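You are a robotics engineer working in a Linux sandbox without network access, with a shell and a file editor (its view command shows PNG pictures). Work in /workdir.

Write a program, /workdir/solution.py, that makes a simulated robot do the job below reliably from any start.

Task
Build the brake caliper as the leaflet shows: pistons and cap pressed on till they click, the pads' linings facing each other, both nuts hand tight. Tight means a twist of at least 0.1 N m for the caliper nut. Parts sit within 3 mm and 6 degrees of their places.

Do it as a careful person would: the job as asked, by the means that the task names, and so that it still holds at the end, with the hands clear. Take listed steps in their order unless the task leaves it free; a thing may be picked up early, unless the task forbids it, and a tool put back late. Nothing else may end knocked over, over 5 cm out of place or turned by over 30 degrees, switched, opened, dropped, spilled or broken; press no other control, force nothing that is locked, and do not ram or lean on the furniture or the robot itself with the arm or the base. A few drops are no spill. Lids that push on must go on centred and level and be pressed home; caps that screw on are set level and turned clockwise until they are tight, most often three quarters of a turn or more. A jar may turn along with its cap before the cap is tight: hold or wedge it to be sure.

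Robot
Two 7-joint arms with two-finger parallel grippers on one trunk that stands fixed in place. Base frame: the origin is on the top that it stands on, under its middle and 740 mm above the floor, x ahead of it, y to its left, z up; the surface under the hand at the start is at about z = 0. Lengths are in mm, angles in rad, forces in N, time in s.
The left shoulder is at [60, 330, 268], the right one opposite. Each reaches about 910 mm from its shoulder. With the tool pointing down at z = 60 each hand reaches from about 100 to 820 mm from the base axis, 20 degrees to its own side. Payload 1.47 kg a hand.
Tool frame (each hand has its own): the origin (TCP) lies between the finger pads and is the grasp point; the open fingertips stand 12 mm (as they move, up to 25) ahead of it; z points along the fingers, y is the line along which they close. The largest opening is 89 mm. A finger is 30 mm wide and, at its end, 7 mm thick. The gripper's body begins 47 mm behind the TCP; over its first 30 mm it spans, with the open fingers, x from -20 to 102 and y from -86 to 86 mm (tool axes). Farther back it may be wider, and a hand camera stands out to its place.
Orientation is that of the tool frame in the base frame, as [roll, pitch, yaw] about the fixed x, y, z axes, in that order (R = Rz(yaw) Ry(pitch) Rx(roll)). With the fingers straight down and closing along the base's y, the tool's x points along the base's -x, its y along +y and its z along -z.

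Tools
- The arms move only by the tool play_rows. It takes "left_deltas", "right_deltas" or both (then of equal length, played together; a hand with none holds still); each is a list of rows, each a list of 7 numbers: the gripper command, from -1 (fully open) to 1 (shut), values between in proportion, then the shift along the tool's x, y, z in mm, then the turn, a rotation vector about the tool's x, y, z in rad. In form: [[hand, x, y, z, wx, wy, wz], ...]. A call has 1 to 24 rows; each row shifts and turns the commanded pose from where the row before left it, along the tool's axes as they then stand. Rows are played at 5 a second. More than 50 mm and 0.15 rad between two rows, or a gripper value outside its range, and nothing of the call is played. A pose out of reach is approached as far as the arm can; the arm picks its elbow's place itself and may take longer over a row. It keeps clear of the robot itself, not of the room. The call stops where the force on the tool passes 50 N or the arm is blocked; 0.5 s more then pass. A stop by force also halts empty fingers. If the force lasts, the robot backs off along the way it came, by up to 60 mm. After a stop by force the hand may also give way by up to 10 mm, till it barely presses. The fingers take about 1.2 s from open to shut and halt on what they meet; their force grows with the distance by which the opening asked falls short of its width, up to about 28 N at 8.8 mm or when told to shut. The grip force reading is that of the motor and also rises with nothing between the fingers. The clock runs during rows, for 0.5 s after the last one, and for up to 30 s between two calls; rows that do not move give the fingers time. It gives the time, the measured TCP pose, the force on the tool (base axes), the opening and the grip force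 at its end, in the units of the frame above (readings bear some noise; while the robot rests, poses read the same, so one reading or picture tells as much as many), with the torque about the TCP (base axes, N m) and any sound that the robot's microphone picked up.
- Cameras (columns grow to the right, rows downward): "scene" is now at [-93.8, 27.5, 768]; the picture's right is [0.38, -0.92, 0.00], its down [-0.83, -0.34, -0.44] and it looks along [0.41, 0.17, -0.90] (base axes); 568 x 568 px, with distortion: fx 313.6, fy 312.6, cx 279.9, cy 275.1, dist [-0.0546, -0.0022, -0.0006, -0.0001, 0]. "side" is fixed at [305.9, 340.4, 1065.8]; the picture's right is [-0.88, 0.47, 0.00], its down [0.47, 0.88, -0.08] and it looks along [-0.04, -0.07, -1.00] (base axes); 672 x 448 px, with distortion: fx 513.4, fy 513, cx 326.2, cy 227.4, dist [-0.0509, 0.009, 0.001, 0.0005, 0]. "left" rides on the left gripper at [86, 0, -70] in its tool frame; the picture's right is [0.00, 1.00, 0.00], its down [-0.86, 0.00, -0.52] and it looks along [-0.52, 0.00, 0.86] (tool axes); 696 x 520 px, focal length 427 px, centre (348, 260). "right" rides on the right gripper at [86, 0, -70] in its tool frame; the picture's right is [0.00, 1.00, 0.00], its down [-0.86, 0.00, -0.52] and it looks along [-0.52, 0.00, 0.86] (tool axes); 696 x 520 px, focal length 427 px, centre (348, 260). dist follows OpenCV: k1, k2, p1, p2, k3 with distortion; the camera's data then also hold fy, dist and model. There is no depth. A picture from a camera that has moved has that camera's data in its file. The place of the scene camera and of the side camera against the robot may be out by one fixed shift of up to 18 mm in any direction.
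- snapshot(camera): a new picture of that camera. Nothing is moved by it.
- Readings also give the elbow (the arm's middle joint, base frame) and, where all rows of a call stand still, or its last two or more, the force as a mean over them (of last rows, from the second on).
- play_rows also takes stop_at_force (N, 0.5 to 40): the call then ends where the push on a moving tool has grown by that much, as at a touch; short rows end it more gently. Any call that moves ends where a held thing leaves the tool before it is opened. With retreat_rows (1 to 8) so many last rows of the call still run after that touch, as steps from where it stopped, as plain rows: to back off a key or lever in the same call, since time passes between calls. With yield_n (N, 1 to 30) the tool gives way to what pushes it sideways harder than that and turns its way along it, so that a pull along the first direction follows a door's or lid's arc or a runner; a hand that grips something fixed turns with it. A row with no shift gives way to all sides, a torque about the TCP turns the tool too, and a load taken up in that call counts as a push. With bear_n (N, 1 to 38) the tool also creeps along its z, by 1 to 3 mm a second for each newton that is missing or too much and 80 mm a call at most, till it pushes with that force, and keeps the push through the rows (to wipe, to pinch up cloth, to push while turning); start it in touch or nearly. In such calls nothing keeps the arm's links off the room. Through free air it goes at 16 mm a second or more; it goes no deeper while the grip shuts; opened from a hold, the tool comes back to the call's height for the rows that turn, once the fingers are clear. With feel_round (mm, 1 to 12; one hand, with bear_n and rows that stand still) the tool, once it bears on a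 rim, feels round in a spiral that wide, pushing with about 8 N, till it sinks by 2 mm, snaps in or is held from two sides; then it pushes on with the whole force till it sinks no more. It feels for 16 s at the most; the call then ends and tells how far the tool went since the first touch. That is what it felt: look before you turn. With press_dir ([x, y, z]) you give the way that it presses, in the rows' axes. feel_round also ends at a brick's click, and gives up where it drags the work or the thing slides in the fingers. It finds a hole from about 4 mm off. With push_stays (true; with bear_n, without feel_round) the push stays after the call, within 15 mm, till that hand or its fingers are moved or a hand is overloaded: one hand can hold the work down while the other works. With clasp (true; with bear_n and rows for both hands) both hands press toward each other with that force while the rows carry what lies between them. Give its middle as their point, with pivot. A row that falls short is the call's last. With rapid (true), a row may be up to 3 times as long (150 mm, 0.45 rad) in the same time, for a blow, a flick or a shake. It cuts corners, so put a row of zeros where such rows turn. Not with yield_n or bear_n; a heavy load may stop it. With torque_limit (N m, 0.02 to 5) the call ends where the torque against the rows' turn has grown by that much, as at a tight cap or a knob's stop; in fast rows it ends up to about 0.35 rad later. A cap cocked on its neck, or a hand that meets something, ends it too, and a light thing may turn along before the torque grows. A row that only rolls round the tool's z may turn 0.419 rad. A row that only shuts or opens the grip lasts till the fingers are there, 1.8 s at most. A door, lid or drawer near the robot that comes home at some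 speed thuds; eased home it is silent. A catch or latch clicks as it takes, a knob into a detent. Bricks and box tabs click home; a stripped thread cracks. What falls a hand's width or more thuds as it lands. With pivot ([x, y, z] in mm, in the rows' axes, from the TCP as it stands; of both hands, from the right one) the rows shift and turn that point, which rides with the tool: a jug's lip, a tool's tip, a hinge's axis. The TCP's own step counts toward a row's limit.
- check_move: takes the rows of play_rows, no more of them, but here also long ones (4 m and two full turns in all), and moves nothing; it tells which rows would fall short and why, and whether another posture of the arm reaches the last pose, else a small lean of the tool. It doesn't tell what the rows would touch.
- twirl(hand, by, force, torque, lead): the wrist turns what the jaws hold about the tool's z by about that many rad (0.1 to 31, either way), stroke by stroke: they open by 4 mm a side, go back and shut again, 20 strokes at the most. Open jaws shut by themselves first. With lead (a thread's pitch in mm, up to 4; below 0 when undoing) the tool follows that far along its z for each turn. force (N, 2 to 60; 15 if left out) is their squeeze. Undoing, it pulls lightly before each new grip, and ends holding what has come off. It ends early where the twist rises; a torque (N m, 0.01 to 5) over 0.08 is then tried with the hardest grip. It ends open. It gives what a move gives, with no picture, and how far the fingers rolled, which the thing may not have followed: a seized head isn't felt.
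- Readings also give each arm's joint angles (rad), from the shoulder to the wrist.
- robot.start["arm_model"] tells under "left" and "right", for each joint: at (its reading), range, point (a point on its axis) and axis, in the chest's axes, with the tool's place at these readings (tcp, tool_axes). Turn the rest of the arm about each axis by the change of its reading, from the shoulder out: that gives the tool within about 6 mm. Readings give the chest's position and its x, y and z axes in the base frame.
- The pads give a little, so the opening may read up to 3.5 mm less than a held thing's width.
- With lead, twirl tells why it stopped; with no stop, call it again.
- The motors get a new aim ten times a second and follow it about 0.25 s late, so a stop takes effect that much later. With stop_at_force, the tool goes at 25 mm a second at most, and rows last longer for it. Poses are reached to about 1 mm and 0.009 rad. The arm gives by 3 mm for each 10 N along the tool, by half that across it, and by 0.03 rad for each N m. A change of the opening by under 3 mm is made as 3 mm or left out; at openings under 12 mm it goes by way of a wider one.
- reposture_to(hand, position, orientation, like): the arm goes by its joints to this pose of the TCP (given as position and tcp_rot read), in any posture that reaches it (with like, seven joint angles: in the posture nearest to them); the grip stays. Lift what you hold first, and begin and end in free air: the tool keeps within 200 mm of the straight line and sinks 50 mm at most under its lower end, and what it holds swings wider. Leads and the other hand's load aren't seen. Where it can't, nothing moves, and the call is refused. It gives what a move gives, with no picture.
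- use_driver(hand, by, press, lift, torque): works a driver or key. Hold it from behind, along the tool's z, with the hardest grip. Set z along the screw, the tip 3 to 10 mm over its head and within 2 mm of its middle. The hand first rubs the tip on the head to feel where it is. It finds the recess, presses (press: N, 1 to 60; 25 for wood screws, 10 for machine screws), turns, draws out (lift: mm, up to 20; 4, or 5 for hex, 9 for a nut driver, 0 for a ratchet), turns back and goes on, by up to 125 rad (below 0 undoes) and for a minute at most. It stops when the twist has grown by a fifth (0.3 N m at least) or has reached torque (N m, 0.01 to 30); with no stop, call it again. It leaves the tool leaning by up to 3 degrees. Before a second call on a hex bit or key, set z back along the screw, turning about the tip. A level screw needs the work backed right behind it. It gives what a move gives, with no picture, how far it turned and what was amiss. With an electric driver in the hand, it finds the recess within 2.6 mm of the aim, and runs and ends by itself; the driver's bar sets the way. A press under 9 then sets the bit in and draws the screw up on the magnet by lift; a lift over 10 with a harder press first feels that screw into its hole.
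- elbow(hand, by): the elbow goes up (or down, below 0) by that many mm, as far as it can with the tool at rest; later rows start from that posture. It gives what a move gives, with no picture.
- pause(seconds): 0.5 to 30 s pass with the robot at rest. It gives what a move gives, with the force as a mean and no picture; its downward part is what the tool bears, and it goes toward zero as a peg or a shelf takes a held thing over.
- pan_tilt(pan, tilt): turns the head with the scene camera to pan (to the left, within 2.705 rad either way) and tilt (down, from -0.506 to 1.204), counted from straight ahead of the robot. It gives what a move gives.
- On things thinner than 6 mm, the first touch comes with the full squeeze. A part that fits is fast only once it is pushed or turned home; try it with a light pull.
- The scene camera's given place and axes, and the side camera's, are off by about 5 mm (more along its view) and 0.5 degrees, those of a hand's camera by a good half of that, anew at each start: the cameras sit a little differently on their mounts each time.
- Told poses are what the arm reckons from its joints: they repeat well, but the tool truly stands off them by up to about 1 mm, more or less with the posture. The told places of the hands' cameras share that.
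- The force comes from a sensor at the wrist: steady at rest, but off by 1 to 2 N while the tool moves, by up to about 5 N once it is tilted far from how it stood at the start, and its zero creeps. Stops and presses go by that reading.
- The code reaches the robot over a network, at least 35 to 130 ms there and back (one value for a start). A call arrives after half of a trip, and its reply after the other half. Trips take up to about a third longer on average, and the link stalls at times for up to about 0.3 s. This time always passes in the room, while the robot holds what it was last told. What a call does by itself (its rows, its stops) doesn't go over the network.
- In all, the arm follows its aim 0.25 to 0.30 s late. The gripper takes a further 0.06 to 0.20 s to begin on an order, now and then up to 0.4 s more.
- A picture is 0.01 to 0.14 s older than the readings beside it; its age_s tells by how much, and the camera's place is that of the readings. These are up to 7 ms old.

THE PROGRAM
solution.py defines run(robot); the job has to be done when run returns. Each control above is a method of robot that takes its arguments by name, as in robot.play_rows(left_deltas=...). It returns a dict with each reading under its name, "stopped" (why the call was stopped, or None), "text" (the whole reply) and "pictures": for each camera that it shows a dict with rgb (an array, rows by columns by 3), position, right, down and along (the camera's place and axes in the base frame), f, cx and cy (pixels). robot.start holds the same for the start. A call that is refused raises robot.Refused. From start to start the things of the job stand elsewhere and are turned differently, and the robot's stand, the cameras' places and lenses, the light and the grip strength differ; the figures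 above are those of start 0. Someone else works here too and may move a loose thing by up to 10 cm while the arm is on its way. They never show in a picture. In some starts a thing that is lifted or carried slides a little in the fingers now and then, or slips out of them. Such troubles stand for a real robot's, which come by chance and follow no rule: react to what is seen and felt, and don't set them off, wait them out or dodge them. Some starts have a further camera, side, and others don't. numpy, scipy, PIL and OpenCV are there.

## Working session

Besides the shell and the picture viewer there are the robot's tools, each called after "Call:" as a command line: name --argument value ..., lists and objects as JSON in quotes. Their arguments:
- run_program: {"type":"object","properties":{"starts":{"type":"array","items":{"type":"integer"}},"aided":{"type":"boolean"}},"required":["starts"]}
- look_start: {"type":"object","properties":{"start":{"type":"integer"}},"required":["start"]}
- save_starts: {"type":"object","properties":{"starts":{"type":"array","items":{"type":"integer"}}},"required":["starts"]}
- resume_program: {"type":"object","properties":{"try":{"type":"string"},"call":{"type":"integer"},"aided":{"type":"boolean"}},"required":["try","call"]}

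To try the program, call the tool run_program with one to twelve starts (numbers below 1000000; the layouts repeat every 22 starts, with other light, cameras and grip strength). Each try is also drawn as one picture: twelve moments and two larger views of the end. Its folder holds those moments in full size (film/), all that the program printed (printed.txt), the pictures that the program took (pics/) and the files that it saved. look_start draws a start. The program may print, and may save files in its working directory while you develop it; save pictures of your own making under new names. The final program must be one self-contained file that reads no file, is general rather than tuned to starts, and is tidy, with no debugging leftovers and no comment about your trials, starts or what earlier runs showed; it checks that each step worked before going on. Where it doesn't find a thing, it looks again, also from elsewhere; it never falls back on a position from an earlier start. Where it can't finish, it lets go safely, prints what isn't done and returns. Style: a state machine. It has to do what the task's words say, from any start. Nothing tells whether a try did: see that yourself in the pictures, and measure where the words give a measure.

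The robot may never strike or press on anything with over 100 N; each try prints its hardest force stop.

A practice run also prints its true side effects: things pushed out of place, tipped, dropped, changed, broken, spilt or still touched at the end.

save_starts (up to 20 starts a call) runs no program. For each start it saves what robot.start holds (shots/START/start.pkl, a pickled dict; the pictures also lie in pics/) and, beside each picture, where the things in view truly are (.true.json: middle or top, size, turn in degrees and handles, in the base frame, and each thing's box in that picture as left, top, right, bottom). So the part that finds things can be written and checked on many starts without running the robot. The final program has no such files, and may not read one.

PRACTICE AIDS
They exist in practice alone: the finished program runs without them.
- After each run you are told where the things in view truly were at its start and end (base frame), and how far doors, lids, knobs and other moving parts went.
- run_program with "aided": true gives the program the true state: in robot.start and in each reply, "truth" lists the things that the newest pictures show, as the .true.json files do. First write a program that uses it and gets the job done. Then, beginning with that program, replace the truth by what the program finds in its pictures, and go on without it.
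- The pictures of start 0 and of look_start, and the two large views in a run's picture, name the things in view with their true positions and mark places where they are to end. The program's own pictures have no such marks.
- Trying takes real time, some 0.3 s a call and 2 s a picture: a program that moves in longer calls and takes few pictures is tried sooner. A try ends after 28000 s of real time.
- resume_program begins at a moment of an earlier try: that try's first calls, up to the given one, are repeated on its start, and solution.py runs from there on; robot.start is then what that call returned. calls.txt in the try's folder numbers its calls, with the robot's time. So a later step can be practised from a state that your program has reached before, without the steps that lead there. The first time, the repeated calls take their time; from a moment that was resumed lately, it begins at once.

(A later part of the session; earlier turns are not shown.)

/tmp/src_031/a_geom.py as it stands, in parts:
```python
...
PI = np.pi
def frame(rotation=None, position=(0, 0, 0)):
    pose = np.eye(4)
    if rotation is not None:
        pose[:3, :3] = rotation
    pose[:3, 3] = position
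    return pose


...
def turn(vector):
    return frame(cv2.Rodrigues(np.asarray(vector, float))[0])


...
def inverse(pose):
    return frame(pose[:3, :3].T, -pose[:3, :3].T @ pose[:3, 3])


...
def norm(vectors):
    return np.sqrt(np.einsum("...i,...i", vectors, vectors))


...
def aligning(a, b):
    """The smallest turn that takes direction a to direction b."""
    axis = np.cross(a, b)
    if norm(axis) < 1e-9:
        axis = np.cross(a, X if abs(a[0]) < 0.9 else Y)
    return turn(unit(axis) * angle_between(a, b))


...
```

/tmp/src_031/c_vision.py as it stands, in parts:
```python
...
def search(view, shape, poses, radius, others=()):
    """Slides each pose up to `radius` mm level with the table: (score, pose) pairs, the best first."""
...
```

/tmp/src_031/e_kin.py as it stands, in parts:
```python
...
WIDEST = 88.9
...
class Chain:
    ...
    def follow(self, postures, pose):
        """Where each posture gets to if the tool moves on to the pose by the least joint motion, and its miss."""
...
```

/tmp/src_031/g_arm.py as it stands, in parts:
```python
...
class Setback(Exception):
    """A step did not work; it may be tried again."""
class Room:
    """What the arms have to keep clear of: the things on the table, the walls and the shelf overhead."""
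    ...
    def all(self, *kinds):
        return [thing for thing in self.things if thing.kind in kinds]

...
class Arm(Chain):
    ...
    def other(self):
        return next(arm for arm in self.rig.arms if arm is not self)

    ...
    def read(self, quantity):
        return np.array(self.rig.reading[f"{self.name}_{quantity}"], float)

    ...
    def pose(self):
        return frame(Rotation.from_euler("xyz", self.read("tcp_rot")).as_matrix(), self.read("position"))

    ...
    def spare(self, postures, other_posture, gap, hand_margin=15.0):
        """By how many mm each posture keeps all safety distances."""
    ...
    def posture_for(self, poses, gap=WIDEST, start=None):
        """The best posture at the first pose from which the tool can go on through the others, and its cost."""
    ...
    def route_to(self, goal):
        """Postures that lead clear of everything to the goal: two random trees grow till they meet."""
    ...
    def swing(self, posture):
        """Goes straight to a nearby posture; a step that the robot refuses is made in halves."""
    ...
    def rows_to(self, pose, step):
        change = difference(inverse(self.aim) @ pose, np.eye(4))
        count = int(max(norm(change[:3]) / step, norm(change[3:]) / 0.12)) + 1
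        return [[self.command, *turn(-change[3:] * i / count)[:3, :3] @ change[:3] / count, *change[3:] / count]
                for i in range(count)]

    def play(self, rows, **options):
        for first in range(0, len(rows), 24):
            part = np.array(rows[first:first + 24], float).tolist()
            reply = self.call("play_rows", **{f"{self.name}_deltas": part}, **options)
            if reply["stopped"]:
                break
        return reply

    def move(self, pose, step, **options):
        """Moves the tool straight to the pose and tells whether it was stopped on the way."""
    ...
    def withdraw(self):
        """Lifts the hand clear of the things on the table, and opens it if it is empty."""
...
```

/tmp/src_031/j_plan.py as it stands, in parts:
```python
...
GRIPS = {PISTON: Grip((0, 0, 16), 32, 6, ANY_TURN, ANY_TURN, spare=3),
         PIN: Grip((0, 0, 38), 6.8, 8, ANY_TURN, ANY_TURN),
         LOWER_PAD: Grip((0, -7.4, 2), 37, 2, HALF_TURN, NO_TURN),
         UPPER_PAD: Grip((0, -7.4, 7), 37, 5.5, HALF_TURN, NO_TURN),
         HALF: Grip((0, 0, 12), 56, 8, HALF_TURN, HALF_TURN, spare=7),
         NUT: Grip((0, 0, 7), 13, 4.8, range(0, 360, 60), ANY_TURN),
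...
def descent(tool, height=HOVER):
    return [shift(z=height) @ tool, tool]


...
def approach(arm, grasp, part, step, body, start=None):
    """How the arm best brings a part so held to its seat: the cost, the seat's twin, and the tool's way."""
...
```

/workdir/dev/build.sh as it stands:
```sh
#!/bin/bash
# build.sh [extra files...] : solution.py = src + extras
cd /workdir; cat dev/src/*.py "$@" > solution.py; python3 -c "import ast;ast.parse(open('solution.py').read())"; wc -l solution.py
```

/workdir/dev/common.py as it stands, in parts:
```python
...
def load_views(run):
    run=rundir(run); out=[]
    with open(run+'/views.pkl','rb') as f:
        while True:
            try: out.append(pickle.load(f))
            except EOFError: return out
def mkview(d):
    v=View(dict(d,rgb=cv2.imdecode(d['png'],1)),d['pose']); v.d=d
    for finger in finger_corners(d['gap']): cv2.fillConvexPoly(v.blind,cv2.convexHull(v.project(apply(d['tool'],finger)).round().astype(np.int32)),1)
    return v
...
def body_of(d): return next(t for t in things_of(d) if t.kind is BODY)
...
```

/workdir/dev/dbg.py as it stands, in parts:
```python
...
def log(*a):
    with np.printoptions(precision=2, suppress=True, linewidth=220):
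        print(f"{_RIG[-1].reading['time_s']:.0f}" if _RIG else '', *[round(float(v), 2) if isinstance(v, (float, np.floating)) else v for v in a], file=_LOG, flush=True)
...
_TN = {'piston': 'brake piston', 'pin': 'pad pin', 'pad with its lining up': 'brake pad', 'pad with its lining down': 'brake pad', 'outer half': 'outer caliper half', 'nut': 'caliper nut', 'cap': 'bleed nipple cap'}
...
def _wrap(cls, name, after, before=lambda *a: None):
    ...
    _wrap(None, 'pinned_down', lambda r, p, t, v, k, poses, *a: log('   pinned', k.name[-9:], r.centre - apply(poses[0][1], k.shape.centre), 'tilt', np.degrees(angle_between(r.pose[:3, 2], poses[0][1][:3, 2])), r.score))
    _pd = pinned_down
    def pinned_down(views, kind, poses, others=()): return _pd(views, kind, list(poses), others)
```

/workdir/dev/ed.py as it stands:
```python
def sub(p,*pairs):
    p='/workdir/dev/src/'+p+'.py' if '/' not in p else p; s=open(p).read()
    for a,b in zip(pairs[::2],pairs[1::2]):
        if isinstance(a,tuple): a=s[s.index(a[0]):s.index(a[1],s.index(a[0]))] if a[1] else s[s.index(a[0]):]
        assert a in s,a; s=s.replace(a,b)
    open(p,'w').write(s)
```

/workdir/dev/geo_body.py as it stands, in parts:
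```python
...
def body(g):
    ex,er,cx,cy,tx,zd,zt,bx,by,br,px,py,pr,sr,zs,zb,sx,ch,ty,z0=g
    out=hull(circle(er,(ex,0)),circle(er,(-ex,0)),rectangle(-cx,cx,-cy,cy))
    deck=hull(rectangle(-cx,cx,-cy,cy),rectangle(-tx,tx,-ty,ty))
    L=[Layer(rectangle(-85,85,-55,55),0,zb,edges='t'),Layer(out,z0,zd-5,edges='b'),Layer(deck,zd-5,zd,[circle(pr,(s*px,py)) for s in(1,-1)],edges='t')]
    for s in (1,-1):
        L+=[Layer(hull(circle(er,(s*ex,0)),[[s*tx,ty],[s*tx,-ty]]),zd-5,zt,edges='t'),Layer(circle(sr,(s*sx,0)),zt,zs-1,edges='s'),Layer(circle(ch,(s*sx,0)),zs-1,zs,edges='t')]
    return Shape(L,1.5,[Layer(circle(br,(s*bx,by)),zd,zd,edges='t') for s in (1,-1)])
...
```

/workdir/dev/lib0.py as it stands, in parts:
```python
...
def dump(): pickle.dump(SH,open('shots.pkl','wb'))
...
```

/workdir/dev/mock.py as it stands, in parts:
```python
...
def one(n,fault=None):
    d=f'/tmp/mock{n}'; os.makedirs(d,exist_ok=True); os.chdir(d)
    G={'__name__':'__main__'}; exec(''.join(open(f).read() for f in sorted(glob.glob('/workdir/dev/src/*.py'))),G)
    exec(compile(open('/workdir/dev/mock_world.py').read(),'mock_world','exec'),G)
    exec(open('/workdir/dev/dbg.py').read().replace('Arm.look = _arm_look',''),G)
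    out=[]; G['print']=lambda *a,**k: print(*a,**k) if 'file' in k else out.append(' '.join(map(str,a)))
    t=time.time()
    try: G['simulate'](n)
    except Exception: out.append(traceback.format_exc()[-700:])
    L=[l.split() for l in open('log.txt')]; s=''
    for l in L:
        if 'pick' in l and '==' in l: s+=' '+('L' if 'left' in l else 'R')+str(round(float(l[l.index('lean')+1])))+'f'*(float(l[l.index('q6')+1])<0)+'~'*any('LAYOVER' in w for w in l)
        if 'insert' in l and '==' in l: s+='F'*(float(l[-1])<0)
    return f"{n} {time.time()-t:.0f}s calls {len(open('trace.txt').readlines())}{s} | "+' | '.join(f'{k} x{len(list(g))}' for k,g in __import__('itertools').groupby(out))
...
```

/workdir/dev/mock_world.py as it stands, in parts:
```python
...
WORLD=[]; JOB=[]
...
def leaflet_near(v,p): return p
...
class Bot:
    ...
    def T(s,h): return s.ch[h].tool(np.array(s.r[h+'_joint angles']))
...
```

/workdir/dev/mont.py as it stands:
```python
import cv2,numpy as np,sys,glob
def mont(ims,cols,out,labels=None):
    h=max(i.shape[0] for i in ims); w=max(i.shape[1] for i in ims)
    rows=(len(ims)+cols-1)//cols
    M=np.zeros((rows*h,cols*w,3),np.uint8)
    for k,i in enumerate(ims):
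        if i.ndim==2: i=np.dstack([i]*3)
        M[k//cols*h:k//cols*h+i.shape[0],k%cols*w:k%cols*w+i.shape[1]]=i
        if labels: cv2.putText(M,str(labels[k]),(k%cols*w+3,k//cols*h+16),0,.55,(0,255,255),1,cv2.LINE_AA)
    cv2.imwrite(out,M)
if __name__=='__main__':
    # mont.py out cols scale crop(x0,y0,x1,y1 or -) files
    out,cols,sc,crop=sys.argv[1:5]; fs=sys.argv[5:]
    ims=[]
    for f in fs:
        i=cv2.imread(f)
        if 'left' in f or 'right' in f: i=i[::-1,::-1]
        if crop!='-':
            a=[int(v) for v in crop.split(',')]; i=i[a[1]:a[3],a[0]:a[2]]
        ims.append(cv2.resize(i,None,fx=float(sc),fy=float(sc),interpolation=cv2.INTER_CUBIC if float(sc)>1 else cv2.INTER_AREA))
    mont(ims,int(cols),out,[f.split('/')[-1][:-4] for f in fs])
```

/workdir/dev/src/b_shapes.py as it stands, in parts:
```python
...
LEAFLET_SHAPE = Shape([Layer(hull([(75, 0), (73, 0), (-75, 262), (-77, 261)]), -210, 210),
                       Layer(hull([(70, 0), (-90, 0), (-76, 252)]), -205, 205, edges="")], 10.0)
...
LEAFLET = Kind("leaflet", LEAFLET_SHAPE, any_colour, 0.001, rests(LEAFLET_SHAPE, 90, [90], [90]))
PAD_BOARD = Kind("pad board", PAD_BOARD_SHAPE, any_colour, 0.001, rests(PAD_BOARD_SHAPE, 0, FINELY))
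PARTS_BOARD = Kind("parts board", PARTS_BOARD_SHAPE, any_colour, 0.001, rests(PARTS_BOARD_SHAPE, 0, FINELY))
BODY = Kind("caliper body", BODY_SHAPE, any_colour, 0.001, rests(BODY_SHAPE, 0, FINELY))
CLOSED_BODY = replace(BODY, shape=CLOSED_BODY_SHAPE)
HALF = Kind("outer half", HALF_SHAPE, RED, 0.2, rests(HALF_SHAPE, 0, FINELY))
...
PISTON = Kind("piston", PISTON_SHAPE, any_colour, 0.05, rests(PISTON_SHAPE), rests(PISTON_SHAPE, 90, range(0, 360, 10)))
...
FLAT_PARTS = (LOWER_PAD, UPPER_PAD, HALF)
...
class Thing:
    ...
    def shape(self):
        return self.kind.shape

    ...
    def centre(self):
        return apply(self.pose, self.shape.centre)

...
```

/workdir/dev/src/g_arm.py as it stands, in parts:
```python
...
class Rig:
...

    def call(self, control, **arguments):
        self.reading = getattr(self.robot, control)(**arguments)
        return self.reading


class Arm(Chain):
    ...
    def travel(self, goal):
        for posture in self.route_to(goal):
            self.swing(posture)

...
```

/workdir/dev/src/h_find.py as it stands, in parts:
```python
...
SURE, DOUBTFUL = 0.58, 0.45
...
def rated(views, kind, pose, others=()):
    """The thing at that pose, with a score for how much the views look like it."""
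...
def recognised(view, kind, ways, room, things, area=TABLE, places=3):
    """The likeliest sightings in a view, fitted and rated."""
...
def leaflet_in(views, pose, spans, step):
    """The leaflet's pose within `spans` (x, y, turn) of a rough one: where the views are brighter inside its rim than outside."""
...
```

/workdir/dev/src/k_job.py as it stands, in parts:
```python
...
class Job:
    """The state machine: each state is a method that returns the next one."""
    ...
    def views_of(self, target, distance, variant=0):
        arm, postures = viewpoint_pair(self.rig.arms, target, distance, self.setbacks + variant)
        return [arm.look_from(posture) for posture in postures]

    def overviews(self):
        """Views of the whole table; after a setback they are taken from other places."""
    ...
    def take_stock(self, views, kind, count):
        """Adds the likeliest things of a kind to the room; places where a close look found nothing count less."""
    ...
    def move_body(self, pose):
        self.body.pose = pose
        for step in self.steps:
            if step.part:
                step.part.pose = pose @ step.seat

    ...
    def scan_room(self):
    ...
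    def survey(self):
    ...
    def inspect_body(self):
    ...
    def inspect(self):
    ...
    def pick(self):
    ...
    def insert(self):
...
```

```bash
cd /workdir; grep -h '== survey' runs/029*/log.txt runs/03[01]*/log.txt | python3 -c "
import sys,re
a=[re.findall(r'board\[[^]]*\]([0-9.]+)',l) for l in sys.stdin]
a=[x for x in a if len(x)==2]
print(sorted(x[0] for x in a)[:25]); print(sorted(x[1] for x in a)[:25])"; grep '== survey' runs/031_start335/log.txt | grep -o -E 'board\[[^]]*\][0-9.]+' | tr '\n' ' '; cd dev; cat > /tmp/u3.py <<'EOF'
import sys; sys.path.insert(0,'/workdir/dev')
from common import *
V=load_views((31,351)); r=Room(); ims=[]
for i in range(75,79):
    v=mkview(V[i]); r.things=[]
    f=recognised(v,CLOSED_BODY,BODY.upright,r,[],places=4)
    b=body_of(V[i])
    print(i,[(t.centre.round().tolist(),round(t.score,2)) for t in f[:2]], b.centre, rated([v],CLOSED_BODY,b.pose).score,[ (n,p[:3,3]) for n,p,h in V[i]['things'][:2]])
EOF
python3 /tmp/u3.py
```

```text
['0.31', '0.62', '0.62', '0.63', '0.63', '0.64', '0.65', '0.66', '0.66', '0.66', '0.67', '0.67', '0.68', '0.68', '0.68', '0.69', '0.69', '0.69', '0.69', '0.70', '0.71', '0.71', '0.72', '0.72', '0.72']
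['0.54', '0.63', '0.65', '0.66', '0.66', '0.66', '0.66', '0.67', '0.67', '0.67', '0.67', '0.67', '0.68', '0.68', '0.68', '0.68', '0.69', '0.69', '0.69', '0.69', '0.70', '0.70', '0.70', '0.70', '0.70']
board[226, 436, 11]0.75 board[225, -15, 9]0.76 board[225, 436, 11]0.75 board[225, -15, 9]0.76 board[248, -19, 11]0.31 board[226, 413, 9]0.54 board[226, 436, 11]0.76 board[226, -15, 9]0.79 75 [([230.0, -58.0, 60.0], 0.2), ([144.0, -340.0, 60.0], 0.19)] [183.71 201.92  59.33] 0.0 [('leaflet', array([465.09, 356.84,   0.  ])), ('cloth', array([475.41, -48.46,   0.  ]))]
76 [([195.0, 203.0, 60.0], 0.34), ([195.0, 203.0, 60.0], 0.34)] [183.71 201.92  59.33] 0.5704563737861593 [('leaflet', array([465.09, 356.84,   0.  ])), ('cloth', array([475.41, -48.46,   0.  ]))]
77 [([200.0, 237.0, 60.0], 0.25), ([200.0, 237.0, 60.0], 0.24)] [183.71 201.92  59.33] 0.35713803799508353 [('leaflet', array([465.09, 356.84,   0.  ])), ('cloth', array([475.41, -48.46,   0.  ]))]
78 [([179.0, 203.0, 60.0], 0.35), ([179.0, 203.0, 60.0], 0.33)] [183.71 201.92  59.33] 0.4303249402960259 [('leaflet', array([465.09, 356.84,   0.  ])), ('cloth', array([475.41, -48.46,   0.  ]))]
```

```bash
cd /workdir/dev; python3 - <<'EOF'
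from ed import sub
sub('k_job','''    def take_stock(self, views, kind, count):
        """Adds the likeliest things of a kind to the room; places where a close look found nothing count less."""
''','''    def take_stock(self, views, kind, count, remembered=()):
        """Adds the likeliest things of a kind to the room; places where a close look found nothing count less."""
''','''        chosen = []

        def consider''','''        chosen = list(remembered)

        def consider''',
'''            raise Setback("the body is not where it was")''','''            self.body.score = 0.0
            raise Setback("the body is not where it was")''',
('        known, self.room.things = self','        for kind in (*FLAT_PARTS, PISTON'),
'''        known, self.room.things = copy(self.room), list(self.scenery)
        for leaflet in self.room.all(LEAFLET):
            leaflet.pose = leaflet_in(views, leaflet.pose, (30, 27, 0.03), 3)
        bodies = self.take_stock(views, CLOSED_BODY if any(part.kind is HALF for part in self.fitted) else BODY, 1, known.all(BODY))
        if not bodies or bodies[0].score < DOUBTFUL:
            self.room.things = known.things
            raise Setback("the body is not to be seen")
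        self.body = self.body or bodies[0]
        twins = [bodies[0].pose @ turn(Z * angle) for angle in (0, PI)]
        self.move_body(max(twins, key=lambda pose: pose[:3, 0] @ self.body.pose[:3, 0]))
        self.room.things[-1:] = [self.body, *self.fitted]
        for board in self.take_stock(views, PAD_BOARD, 1, known.all(PAD_BOARD)):
            if board.score > SURE:
                self.room.back, self.room.right = board.centre[0] + 405, min(board.centre[1] - 905, -480)
        self.take_stock(views, PARTS_BOARD, 1, known.all(PARTS_BOARD))
''',
'''        self.move_body(best.pose)
''','''        self.body.score = max(best.score, SURE)
        self.move_body(best.pose)
''')
sub('a_geom','import itertools\n','import itertools\nfrom copy import copy\n')
EOF
cat > /tmp/u4.py <<'EOF'
import glob,re,numpy as np,collections
R=collections.defaultdict(list)
for d in glob.glob('/workdir/runs/029*')+glob.glob('/workdir/runs/03[01]*'):
    L=open(d+'/log.txt').read().splitlines(); T=[l.split() for l in open(d+'/trace.txt')]; TT=open(d+'/trace.txt').read().splitlines()
    for l in L:
        m=re.search(r'(\d+) == pick (.*) cpu',l)
        if not m or 'LAYOVER' in l: continue
        t=int(m[1]); i=max(k for k,x in enumerate(T) if float(x[0])<=t+.5)
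        P=[]; j=i
        while j<len(T) and T[j][1]!='pause' and (j==i or T[j][1]=='reposture_to'):
            if T[j][2]==T[i][2]: P.append(eval(re.search(r'\} (\[.*?\])',TT[j])[1]))
            j+=1
        P=np.array(P)
        R[m[2]].append((len(P)-1,float(T[j-1][0])-t,np.linalg.norm(np.diff(P,axis=0),axis=1).sum(),P[:,2].max(),np.linalg.norm(P[-1]-P[0])))
for k,v in R.items():
    v=np.array(v); print(k,len(v),*[np.percentile(v[:,c],[25,50,75,95]).round().astype(int).tolist() for c in range(5)])
EOF
python3 /tmp/u4.py; cat src/e_kin.py | sed -n 1,151p
```

```text
piston 80 [3, 3, 4, 6] [5, 6, 7, 12] [315, 375, 432, 625] [155, 183, 217, 310] [236, 274, 315, 332]
pin 68 [2, 2, 3, 4] [3, 4, 5, 7] [188, 234, 269, 394] [164, 182, 208, 289] [161, 183, 206, 218]
lining up 34 [3, 3, 3, 10] [4, 5, 6, 15] [343, 368, 420, 1071] [198, 212, 246, 438] [287, 298, 305, 334]
ning down 33 [3, 3, 3, 3] [4, 5, 6, 8] [262, 323, 381, 479] [204, 230, 251, 291] [181, 195, 204, 230]
uter half 32 [2, 3, 4, 4] [3, 4, 5, 6] [303, 336, 368, 460] [196, 196, 199, 214] [227, 311, 325, 366]
nut 63 [2, 2, 3, 7] [4, 4, 5, 10] [208, 278, 372, 542] [197, 198, 203, 256] [180, 229, 307, 374]
cap 31 [2, 2, 3, 4] [4, 4, 5, 7] [254, 299, 328, 376] [198, 199, 201, 232] [227, 280, 303, 341]


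# --------------------------------------------------------------------------- the arms' kinematics

WIDEST = 88.9
GIVE = 0.15  # mm that the tool gives sideways for each newton
UPPER_ARM, FOREARM, WRIST = np.array([52.5, 0, 293]), np.array([-77.5, 0, 342.5]), np.array([-76, 0, 247])
DOWN = turn(PI * Y)


def beads(*balls, step=1.0):
    """Fills a chain of balls (x, y, z, radius) with more of them, `step` radii apart."""
    balls = np.array(balls, float)
    chain = [balls[:1]]
    for a, b in zip(balls, balls[1:]):
        chain.append(np.linspace(a, b, int(np.ceil(norm(b[:3] - a[:3]) / (step * min(a[3], b[3])))) + 1)[1:])
    return np.vstack(chain)


LINK_BALLS = [
    beads((0, 0, -250, 47), (0, 0, -30, 48), (0, -15, 0, 48)),
    beads((0, 62, 0, 48), (0, 72, 90, 38), (0, 0, 175, 48), step=1.4),
    beads((-52.5, 0, -100, 46), (-48, 5, -45, 46), (0, 18, 0, 47), step=1.6),
    beads((0, -75, 0, 42), (-65, -70, 45, 40), (-77.5, 0, 100, 46), (-77.5, 0, 190, 44), step=1.2),
    beads((0, 0, -160, 42), (0, -60, -85, 27), (0, -62, 0, 34), step=1.8),
    beads((0, 0, 0, 36), (-76, 0, 8, 42), (-76, 0, 85, 42)),
]
HEAD_BALLS = np.vstack([beads((0, 0, 10, 46), (0, 0, 70, 46)), beads((45, 0, 105, 32), (-50, 10, 130, 45)),
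                        beads((-15, 0, 140, 32), (-140, 0, 700, 32), step=1.5), [(-130, 0, 800, 150)]])


def finger_length(gap):
    """How far the fingertips stand ahead of the TCP: they swing forward as they close."""
    return np.sqrt(55.0 ** 2 - (gap / 2 - 9.0) ** 2) - 29.7


def hand_balls(gap):
    """The hand as balls in the tool frame: the bulky ones, and the fine ones of the fingers."""
    half, tip = gap / 2, finger_length(gap)
    bulky = [(92, 0, -83, 23), (55, 0, -112, 14), (-42, 0, -103, 26)]
    fine = []
    for side in (1, -1):
        bulky += [(0, 24 * side, -79, 34), (0, 18 * side, -125, 39), (0, side * (44 + 0.75 * half), -45 - 0.55 * half, 14)]
        fine += [(x, side * (half + 3.4), tip - z, 3.4) for x in np.linspace(-12.6, 12.6, 7) for z in (3.4, 9, 16, 25, 36)]
        fine += [(x, side * (half + 10), tip - z, 5) for x in (-3.5, 3.5) for z in (14, 22, 31)]
        fine += [(0, side * (half + 12), tip - 43, 11), (0, side * (half + 26), tip - 59, 11)]
    return np.array(bulky, float), np.array(fine, float)


def finger_balls(gap):
    """A few coarse balls that cover the fingers."""
    return [(0, side * (gap / 2 + out), finger_length(gap) - back, 18) for side in SIDES for out, back in ((3, 11), (12, 38))]


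def about(axis, angles):
    """A stack of turns about y (1) or z (2)."""
    i, j = (axis + 1) % 3, (axis + 2) % 3
    turns = np.zeros((len(angles), 3, 3))
    turns[:, axis, axis] = 1
    turns[:, i, i] = turns[:, j, j] = np.cos(angles)
    turns[:, j, i] = np.sin(angles)
    turns[:, i, j] = -turns[:, j, i]
    return turns


def placed_balls(rotations, origins, balls):
    centres = balls[:, :3] @ rotations.transpose(0, 2, 1) + origins[:, None]
    return np.concatenate([centres, np.broadcast_to(balls[:, 3:], centres.shape[:2] + (1,))], 2)


def gap_between(a, b):
    """The least distance between two sets of balls, for each entry of a stack."""
    square = (a[..., :3] ** 2).sum(-1)[..., :, None] + (b[..., :3] ** 2).sum(-1)[..., None, :] \
        - 2 * a[..., :3] @ np.swapaxes(b[..., :3], -1, -2)
    return (np.sqrt(np.maximum(square, 0)) - a[..., :, None, 3] - b[..., None, :, 3]).min((-1, -2))


def gap_to_bases(balls):
    """The least distance to the zone round the arms' bases that the robot keeps the fingers out of."""
    x, y, z, radii = np.moveaxis(balls, -1, 0)
    return (np.maximum(np.hypot(x - 78, np.abs(y) - 330) - 69.5, np.abs(z - 63) - 31.5) - radii).min(-1)


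class Chain:
    """One arm's joints and links. Postures are stacks of seven joint readings."""

    def __init__(self, model, chest):
        self.mirror = np.sign(model["axis"][0][2])
        self.signs = np.array([self.mirror, 1] * 3 + [self.mirror])
        self.shoulder = np.add(model["point"][0], chest)
        self.low, self.high = np.array(model["range"]).T
        self.link_balls = [balls * [1, self.mirror, 1, 1] for balls in LINK_BALLS]

    def links(self, postures):
        """Axes and origin of each link; the last is the tool."""
        angles = np.atleast_2d(postures) * self.signs + [0, 0, 0, 0, 0, 0, PI]
        axes = list(itertools.accumulate((about(2 - i % 2, angles[:, i]) for i in range(7)), np.matmul))
        shoulder = np.tile(self.shoulder, (len(angles), 1))
        elbow = shoulder + axes[2] @ UPPER_ARM
        wrist = elbow + axes[3] @ FOREARM
        return axes, [shoulder, shoulder, elbow, elbow, wrist, wrist, wrist + axes[5] @ WRIST]

    def tool(self, posture):
        axes, origins = self.links(posture)
        return frame(axes[6][0], origins[6][0])

    def balls(self, postures, *on_tool):
        """The balls of each link, then those of each set that rides on the tool."""
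        axes, origins = self.links(postures)
        return [placed_balls(axes[min(i, 6)], origins[min(i, 6)], balls)
                for i, balls in enumerate([*self.link_balls, *on_tool])]

    def headroom(self, postures):
        return np.minimum(postures - self.low, self.high - postures)

    def postures_for(self, pose):
        """Postures all along the arm's self-motion that put the tool at the pose without winding round behind."""
        q7 = np.linspace(self.low[6], self.high[6], 700)
        hand = pose[:3, :3] @ about(2, -q7 - PI)
        back = np.einsum("nji,nj->ni", hand, self.shoulder - pose[:3, 3] + hand @ WRIST)
        a, b = norm(UPPER_ARM), norm(FOREARM)
        found = []
        with np.errstate(invalid="ignore"):
            q4 = angle_between(UPPER_ARM, FOREARM) + np.arccos((norm(back) ** 2 - a * a - b * b) / (2 * a * b))
            folded = -FOREARM - about(1, -q4) @ UPPER_ARM
            roll = np.arcsin(-back[:, 1] / folded[:, 0])
            for q5 in (roll, PI - roll):
                q6 = np.arctan2(folded[:, 0] * np.cos(q5), folded[:, 2]) - np.arctan2(back[:, 0], back[:, 2])
                upper = hand @ about(1, -q6) @ about(2, -q5) @ about(1, -q4)
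                q1, q3 = np.arctan2(upper[:, 1, 2], upper[:, 0, 2]), np.arctan2(upper[:, 2, 1], -upper[:, 2, 0])
                q2 = np.arccos(upper[:, 2, 2])
                found += [np.c_[q1, q2, q3, q4, q5, q6, q7], np.c_[q1 + PI, -q2, q3 + PI, q4, q5, q6, q7]]
            found = ((np.vstack(found) + PI) % (2 * PI) - PI) * self.signs
            found = found[(self.headroom(found) > 0.05).all(1) & (np.abs(found[:, 0] + found[:, 2]) < PI)]
        return found[np.unique(np.round(found[:, [0, 2, 4]] / 0.35), axis=0, return_index=True)[1]]

    def follow(self, postures, pose):
        """Where each posture gets to if the tool moves on to the pose by the least joint motion, and its miss."""
        postures = np.array(postures, ndmin=2)
        for _ in range(40):
            axes, origins = self.links(postures)
            miss = np.c_[(pose[:3, 3] - origins[6]) / 300, rotvec(pose[:3, :3] @ axes[6].transpose(0, 2, 1))]
            if np.median(norm(miss)) < 1e-4:
                break
            joints = np.stack([axes[i][:, :, 2 - i % 2] * self.signs[i] for i in range(7)], 1)
            levers = origins[6][:, None] - np.stack([origins[i] for i in (0, 0, 0, 2, 4, 4, 6)], 1)
            jacobian = np.concatenate([np.cross(joints, levers) / 300, joints], 2)
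            miss *= np.minimum(1, 0.15 / np.maximum(norm(miss), 1e-9))[:, None]
            gram = jacobian.transpose(0, 2, 1) @ jacobian + 1e-3 * np.eye(6)
            postures += (jacobian @ np.linalg.solve(gram, miss[..., None]))[..., 0]
        return postures, norm(miss) * 300
```

```bash
cd /workdir/dev; python3 - <<'EOF'
from ed import sub
sub('g_arm','''    def call(self, control, **arguments):
        reply = self.rig.call''','''    def level_route_to(self, goal):
        """Postures that carry a load straight to the goal, as low as is clear, if there are such."""
        start, end, shares = self.pose, self.tool(goal), np.linspace(0, 1, 25)
        for arch in (0, 20, 40, 60):
            route = np.linspace(self.posture, goal, len(shares))
            for posture, share in zip(route, shares):
                tool, between = self.tool(posture), start + share * (end - start)
                axes = aligning(tool[:3, 2], between[:3, 2]) @ tool
                posture[:] = self.follow(posture, frame(axes[:3, :3], between[:3, 3] + arch * np.sin(PI * share) * Z))[0]
            smooth = np.abs(np.diff(route, axis=0)).max() < 0.2 and np.abs(np.diff(route, 2, axis=0)).max() < 0.012
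            if smooth and self.spare(route[1:-1], self.other.posture, self.gap).min() > 0:
                return list(route[6::6])
        return None

    def call(self, control, **arguments):
        reply = self.rig.call''',
'''        for posture in self.route_to(goal):''','''        for posture in (self.load and self.level_route_to(goal)) or self.route_to(goal):''')
sub('/workdir/dev/dbg.py','''    _pd = pinned_down''','''    _wrap(Arm, 'level_route_to', lambda r, p, t, *a: r or log('   NOT LEVEL', t))
    _pd = pinned_down''')
EOF
cat > exp_drop.py <<'EOF'


# ---- practice: let parts fall on the way and record how they come to rest
def drop_on_way(job, rng, tilt=0.3):
    arm, step, part = job.plan.arm, job.step, job.part
    _, seat, way = approach(arm, job.plan.grasp, part, step, job.body)
    if seat is None:
        way = descent(job.plan.layover @ inverse(job.plan.grasp))
    goal, _ = arm.posture_for(way, arm.gap)
    route = arm.level_route_to(goal) or arm.route_to(goal)
    k = rng.integers(len(route))
    for q in route[:k]: arm.swing(q)
    arm.move(arm.pose @ turn(Y * rng.uniform(-tilt, tilt)) @ turn(X * rng.uniform(-tilt, tilt) / 2), 10)
    to = arm.aim.copy(); d = arm.tool(route[k])[:3, 3] - to[:3, 3]; to[:3, 3] += d * min(1, 75 / norm(d))
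    rows = arm.rows_to(to, 20)
    arm.load = None; arm.command = 1 - 2 * (GRIPS[part.kind].width + 10) / WIDEST
    for r in rows: r[0] = arm.command
    log('DROP', part.kind.name, k, len(route), arm.pose[:3, 3])
    arm.play(rows); arm.aim = arm.pose; arm.withdraw()

def run(robot):
    job = Job(robot); rng = np.random.default_rng(int(abs(robot.start['pictures']['left']['f']) * 1000))
    job.scan_room(); job.survey(); job.inspect_body()
    steps = job.steps
    for i in (6, 4, 5, 0, 2, 7, 9):
        job.steps = [steps[i]]
        try:
            job.inspect(); job.pick(); drop_on_way(job, rng)
            job.room.things.remove(job.part)
        except job.mishaps as e:
            for arm in job.rig.arms:
                arm.load = None; arm.withdraw()
    job.steps = steps
    log('OVERVIEWS', len(_SHOTS)); T = {}
    _l = Arm.look
    def look(self):
        v = _l(self)
        for t in self.rig.call('pause', seconds=0.5).get('truth') or []: T[t['name'], tuple(t['centre'])] = t
        return v
    Arm.look = look
    job.setbacks = 1; job.overviews()
    out = []
    for t in list(T.values()):
        if t['name'] in _TN.values() and all(norm(x.centre - t['centre']) > 6 for x in job.room.things):
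            try:
                n = len(_SHOTS); job.views_of(np.array(t['centre']), 190); out.append((n, t))
                print(t['name'][-6:], t['centre'], t['tilt'])
            except job.mishaps as e: pass
    pickle.dump((out, T), open('drops.pkl', 'wb'))
EOF
(python3 mock.py 1 > /tmp/m1.txt 2>&1 &  python3 mock.py 18 > /tmp/m2.txt 2>&1; wait); tail -n 5 /tmp/m1.txt /tmp/m2.txt | cut -c1-200; sed -n 1,200p mock.py | grep -n -E 'chdir|log|dbg' | head
```

```text
==> /tmp/m1.txt <==
1 106s calls 500 L0F L10 L20 L20 L0F L10 R12 R0 R0 R0 | The caliper is built. x1

==> /tmp/m2.txt <==
18 168s calls 577 L20 R0 R10 R10 R0 R0 | Setback: no way to take the outer half x8 | Not done: outer half, nut, nut, cap x1
1:"""Kinematic mock with perfect perception: checks logic and planning. usage: mock.py layouts..."""
6:    d=f'/tmp/mock{n}'; os.makedirs(d,exist_ok=True); os.chdir(d)
9:    exec(open('/workdir/dev/dbg.py').read().replace('Arm.look = _arm_look',''),G)
14:    L=[l.split() for l in open('log.txt')]; s=''
```

```bash
cd /workdir/dev; cat mock_world.py mock.py setup_mock.py; grep -c 'NOT LEVEL' /tmp/mock1/log.txt /tmp/mock18/log.txt
```

```text
import json,glob,pickle,os
WORLD=[]; JOB=[]
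def load_world(n):
    T={}
    for f in glob.glob(f'/workdir/shots/{n}/pics/*.true.json'):
        for t in json.load(open(f))['things']: T[(t['name'],tuple(t['centre']))]=t
    for f in glob.glob(f'/workdir/runs/*_start{n+110}/truth.pkl'):
        for t in pickle.load(open(f,'rb'))[0]:
            if not any(k[0]==t['name'] and norm(np.subtract(k[1],t['centre']))<8 for k in T): T[(t['name'],tuple(t['centre']))]=t
    K={'caliper body':BODY,'brake pad board':PAD_BOARD,'caliper parts board':PARTS_BOARD,'outer caliper half':HALF,'brake piston':PISTON,'bleed nipple cap':CAP,'caliper nut':NUT,'brake caliper leaflet':LEAFLET}
    for t in T.values():
        k=K.get(t['name']); yaw,tilt=np.radians([t.get('yaw',0),t.get('tilt',0)])
        if t['name']=='brake pad': k=UPPER_PAD if tilt>1 else LOWER_PAD; yaw+=tilt; tilt=0
        if 'shirt' in t['name']: WORLD.append(Thing(Kind('cloth',Shape([Layer(circle(105),0,30),Layer(circle(80),0,110)],20),None,0,[]),shift(t['centre'][0]+25,t['centre'][1])))
        if not k: continue
        R=turn(Z*yaw)@turn(Y*tilt) if k is not LEAFLET else turn(Z*yaw)@turn(Y*PI/2)@turn(Z*PI/2)
        P=shift(*t['centre'])@R@shift(*-k.shape.centre); P=shift(*t['centre'][:2],max(0,t['foot_top_z'][0]))@resting(k.shape,P) if k is not HALF else P
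        WORLD.append(Thing(k,P,.9))
    if not any(t.kind is PAD_BOARD for t in WORLD): WORLD.append(Thing(PAD_BOARD,[t for t in WORLD if t.kind is LOWER_PAD][0].pose@shift(55,-45,-18),.9))
    b=[t for t in WORLD if t.kind is PARTS_BOARD][0]
    for t in WORLD:
        if t.kind is NUT and .6<t.pose[2,2]<.9:
            l=apply(inverse(b.pose),t.centre)[:2]; i=np.argmax(abs(l)-[95,90]); c=t.centre
            t.pose=shift(*c)@turn(Z*heading(b.pose[:3,i]*np.sign(l[i])))@turn(Y*np.arccos(t.pose[2,2]))@turn(Z*n)@shift(z=-6)
    b=[t for t in WORLD if t.kind is PAD_BOARD][0]
    WORLD.extend(Thing(PIN,b.pose@shift(*s,9),.9) for s in SOCKETS)
def recognised(view,kind,ways,room,things,area=TABLE,places=3):
    return [Thing(kind,t.pose.copy(),.9) for t in WORLD if t.kind.name==kind.name and t is not BOT.held and (t.centre[:2]>area[0]).all() and (t.centre[:2]<area[1]).all() and not any(o.kind is kind and norm(o.centre-t.centre)<10 for o in things)]
def leaflet_near(v,p): return p
def cloth_in(v): return [t for t in WORLD if t.kind.name=='cloth']
def fit(views,shape,pose,*a,**k): return pose
def search(view,shape,poses,*a,**k): return [(1,p) for p in poses]
def likeness(*a,**k): return .9,1.
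def grasp_seen(v,s,g,o): return g
def camera_mount(p): return NOMINAL_MOUNT
def rated(views,kind,pose,others=()):
    t=Thing(kind,pose); t.score=.9 if any(w.kind is kind and norm(w.centre-t.centre)<3 and (kind is not BODY or w.pose[:3,0]@pose[:3,0]>0) for w in WORLD) else .1; return t
def pinned_down(views,kind,poses,others=()): return max([rated(views,kind,p) for _,p in list(poses)[::-1]],key=lambda t:t.score)
class Bot:
    class Refused(Exception): pass
    def __init__(s,n):
        s.start=pickle.load(open(f'/workdir/shots/{n}/start.pkl','rb')); s.r={k:v for k,v in s.start.items() if k not in('pictures','arm_model')}; s.held=None
        for p in s.start['pictures'].values(): p['rgb']=p['rgb'][:16,:16].copy()
        s.ch={h:Chain(s.start['arm_model'][h],s.start['chest position']) for h in('left','right')}; s.calls=0; s.fault=os.environ.get('FAULT','')
    def T(s,h): return s.ch[h].tool(np.array(s.r[h+'_joint angles']))
    def set(s,h,q):
        s.r[h+'_joint angles']=list(np.round(q,5).tolist()); T=s.T(h); s.r[h+'_position']=T[:3,3].round(2).tolist(); s.r[h+'_tcp_rot']=Rotation.from_matrix(T[:3,:3]).as_euler('xyz').tolist()
        if s.held and s.hand==h: s.held.pose=T@s.grasp
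    def reply(s,stopped=None,**k): s.r['time_s']+=1; s.calls+=1; assert s.calls<4000; return dict(s.r,stopped=stopped,text="",**k)
    def snapshot(s,camera): return s.start
    def pan_tilt(s,**k): return s.reply()
    pause=pan_tilt
    def reposture_to(s,hand,position,orientation,like):
        s.set(hand,like)
        if s.fault:
            r=fault(s,hand)
            if r: return s.reply(r)
        return s.reply()
    def twirl(s,hand,**k):
        T=s.T(hand); nut=min((t for t in WORLD if t.kind is NUT),key=lambda t:norm(t.centre-T[:3,3])); dz=min(2.4,nut.pose[2,3]-106)
        nut.pose=shift(z=-dz)@nut.pose; s.set(hand,s.ch[hand].follow(s.r[hand+'_joint angles'],shift(z=-dz)@T)[0][0]); s.r[hand+'_finger_gap']=21
        return s.reply(TWIRL_STOP if dz<2.4 else None,**{'fingers rolled':dz*5})
    def play_rows(s,left_deltas=None,right_deltas=None,stop_at_force=None,bear_n=None,**k):
        h,rows=('left',left_deltas) if left_deltas else ('right',right_deltas); assert 1<=len(rows)<=24; job=JOB[0]
        for row in rows:
            assert norm(np.array(row[1:4]))<=50 and norm(np.array(row[4:]))<=.15 and abs(row[0])<=1
            T=s.T(h); gap=(1-row[0])/2*WIDEST; tip=apply(T,20*Z)
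            near=min((t for t in WORLD if t.kind in GRIPS),key=lambda t:norm(apply(t.pose,GRIPS[t.kind].point)-tip)); g=GRIPS[near.kind]; close=norm(apply(near.pose,g.point)-tip)<19
            if not s.held and close and gap<g.width<s.r[h+'_finger_gap']: s.held,s.hand,s.grasp=near,h,inverse(T)@near.pose
            if s.held and s.hand==h:
                if gap>GRIPS[s.held.kind].width:
                    p=s.held; s.held=None
                    if p.kind is PISTON and p.pose[2,3]>38: p.pose=shift(z=39.5-p.pose[2,3])@p.pose
                    low=apply(p.pose,p.shape.corners)[:,2].min(); floor=9*(low>5)
                    if low<10: p.pose=shift(z=floor-low-.3*(p.pose[2,2]<.5))@p.pose
                    if .6<p.pose[2,2]<.999 and p.kind is NUT: p.pose=shift(*p.centre[:2],floor)
                else: gap=GRIPS[s.held.kind].width
            s.r[h+'_finger_gap']=gap; s.r[h+'_grip_force']=20*bool(s.held)
            if bear_n:
                if bear_n>25 and near.pose[2,3]>job.step.seat[2,3]+.1: near.pose=shift(z=job.step.seat[2,3]-near.pose[2,3])@near.pose; return s.reply(heard='snap')
                continue
            N=T@shift(*row[1:4])@turn(row[4:]); q,miss=s.ch[h].follow(s.r[h+'_joint angles'],N)
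            if miss[0]>2 or s.ch[h].headroom(q).min()<0: print('FELL SHORT',s.r['time_s'])
            s.set(h,q[0])
            if stop_at_force and job.step:
                st=job.step
                if s.held and s.held.kind is not PISTON and -3<s.held.pose[2,3]-st.seat[2,3]-st.let_go<0 and norm((s.held.centre-job.body.centre)[:2])<70: return s.reply('the force on the tool changed by as much as was asked')
                if gap<1 and close and N[2,3]-finger_length(0)<apply(near.pose,near.shape.corners)[:,2].max(): return s.reply('the force on the tool changed by as much as was asked')
        return s.reply()
TWIRL_STOP='the twist at the wrist rose to the torque asked for'
SEEN=set()
def fault(s,hand):
    if s.held and s.hand==hand and (s.held.kind not in SEEN or s.fault=='always'): SEEN.add(s.held.kind); return 'blocked'

def simulate(n):
    global BOT
    load_world(n); BOT=Bot(n); JOB.append(Job(BOT)); JOB[0].run()
"""Kinematic mock with perfect perception: checks logic and planning. usage: mock.py layouts..."""
import sys,os,json,glob,pickle,time,traceback
os.environ['OMP_NUM_THREADS']=os.environ['OPENBLAS_NUM_THREADS']='1'
from multiprocessing import Pool
def one(n,fault=None):
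    d=f'/tmp/mock{n}'; os.makedirs(d,exist_ok=True); os.chdir(d)
    G={'__name__':'__main__'}; exec(''.join(open(f).read() for f in sorted(glob.glob('/workdir/dev/src/*.py'))),G)
    exec(compile(open('/workdir/dev/mock_world.py').read(),'mock_world','exec'),G)
    exec(open('/workdir/dev/dbg.py').read().replace('Arm.look = _arm_look',''),G)
    out=[]; G['print']=lambda *a,**k: print(*a,**k) if 'file' in k else out.append(' '.join(map(str,a)))
    t=time.time()
    try: G['simulate'](n)
    except Exception: out.append(traceback.format_exc()[-700:])
    L=[l.split() for l in open('log.txt')]; s=''
    for l in L:
        if 'pick' in l and '==' in l: s+=' '+('L' if 'left' in l else 'R')+str(round(float(l[l.index('lean')+1])))+'f'*(float(l[l.index('q6')+1])<0)+'~'*any('LAYOVER' in w for w in l)
        if 'insert' in l and '==' in l: s+='F'*(float(l[-1])<0)
    return f"{n} {time.time()-t:.0f}s calls {len(open('trace.txt').readlines())}{s} | "+' | '.join(f'{k} x{len(list(g))}' for k,g in __import__('itertools').groupby(out))
if __name__=='__main__':
    with Pool(2,maxtasksperchild=1) as p:
        for r in p.imap_unordered(one,[int(a) for a in sys.argv[1:]]): print(r,flush=True)
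import sys; sys.path.insert(0,'/workdir/dev')
import common
exec(open('/workdir/dev/mock_world.py').read(),common.__dict__)
from common import *
def setup(n):
    WORLD.clear(); load_world(n); job=Job(Bot(n)); job.room.things=[t for t in WORLD if t.kind not in (HALF,)]; job.body=job.room.all(BODY)[0]
    b=job.room.all(PAD_BOARD)[0]; job.room.back,job.room.right=b.centre[0]+405,min(b.centre[1]-905,-480)
    for a in job.rig.arms: job.rig.reading[a.name+'_joint angles']=a.parked
    return job
def why(arm,pose,gap):
    q=arm.postures_for(pose)
    if len(q)==0: return 'no ik'
    p=arm.parts(q,arm.other.parked,gap,-100); i=p.min(1).argmax(); return f"{p[i].min():.0f}@{p[i].argmin()}"+'f'*int(q[i,5]<0)
/tmp/mock1/log.txt:2
/tmp/mock18/log.txt:1
```

```bash
cd /workdir/dev; python3 - <<'EOF'
from ed import sub
import json,glob
for n in (18,1,13):
  for t in json.load(open(f'/workdir/shots/{n}/pics/000_scene.true.json'))['things']:
    if 'leaflet' in t['name']: print(t)
sub('k_job','chosen = list(remembered)','chosen = [replace(thing, score=min(thing.score, SURE)) for thing in remembered]',
'self.body.score = max(best.score, SURE)','self.body.score = SURE',
'''        """Adds the likeliest things of a kind to the room; places where a close look found nothing count less."""
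''','''        """Adds the likeliest things of a kind to the room, remembered ones if none is seen for sure.

        Places where a close look found nothing count less.
        """
''')
sub('/workdir/dev/mock_world.py','def leaflet_near(v,p): return p','def leaflet_in(*a): return next(t for t in WORLD if t.kind is LEAFLET).pose',
"turn(Z*yaw)@turn(Y*PI/2)@turn(Z*PI/2)","turn(Z*(yaw%PI))@turn(Y*PI/2)@turn(Z*PI/2)")
EOF
python3 mock.py 18 5; grep -c 'NOT LEVEL' /tmp/mock5/log.txt /tmp/mock18/log.txt
```

```text
{'name': 'brake caliper leaflet', 'centre': [485.0, 114.0, 133.0], 'size': [420.0, 193.0, 265.0], 'yaw': -78.0, 'tilt': 0, 'foot_top_z': [0.0, 265.0], 'box': [139, 123, 307, 252]}
{'name': 'brake caliper leaflet', 'centre': [503.0, 342.0, 133.0], 'size': [420.0, 193.0, 265.0], 'yaw': -91.0, 'tilt': 0, 'foot_top_z': [0.0, 265.0], 'box': [217, 70, 381, 242]}
{'name': 'brake caliper leaflet', 'centre': [556.0, 43.0, 133.0], 'size': [420.0, 193.0, 265.0], 'yaw': -92.0, 'tilt': 0, 'foot_top_z': [0.0, 265.0], 'box': [132, 140, 297, 257]}
5 162s calls 541 L0 L10F L20 L30 L0F R10 R17 R0 L20 L0 | The caliper is built. x1
18 254s calls 529 L20 R0 R10 R10 R0 R0 L9 L30 L30~ L10~ L0 R20 | The caliper is built. x1
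/tmp/mock5/log.txt:6
/tmp/mock18/log.txt:2
```

```bash
cd /workdir/dev; python3 - <<'EOF'
from ed import sub
sub('b_shapes','(70, 0), (-90, 0), (-76, 252)','(70, 0), (-118, 0), (-76, 252)')
sub('h_find','''    shape = LEAFLET_SHAPE
    rims = shape.centre + (shape.points - shape.centre) *''','''    middle = LEAFLET_SHAPE.points.mean(0)
    rims = middle + (LEAFLET_SHAPE.points - middle) *''')
EOF
./build.sh /workdir/dev/dbg.py /workdir/dev/exp_drop.py
```

```text
1963 solution.py
```

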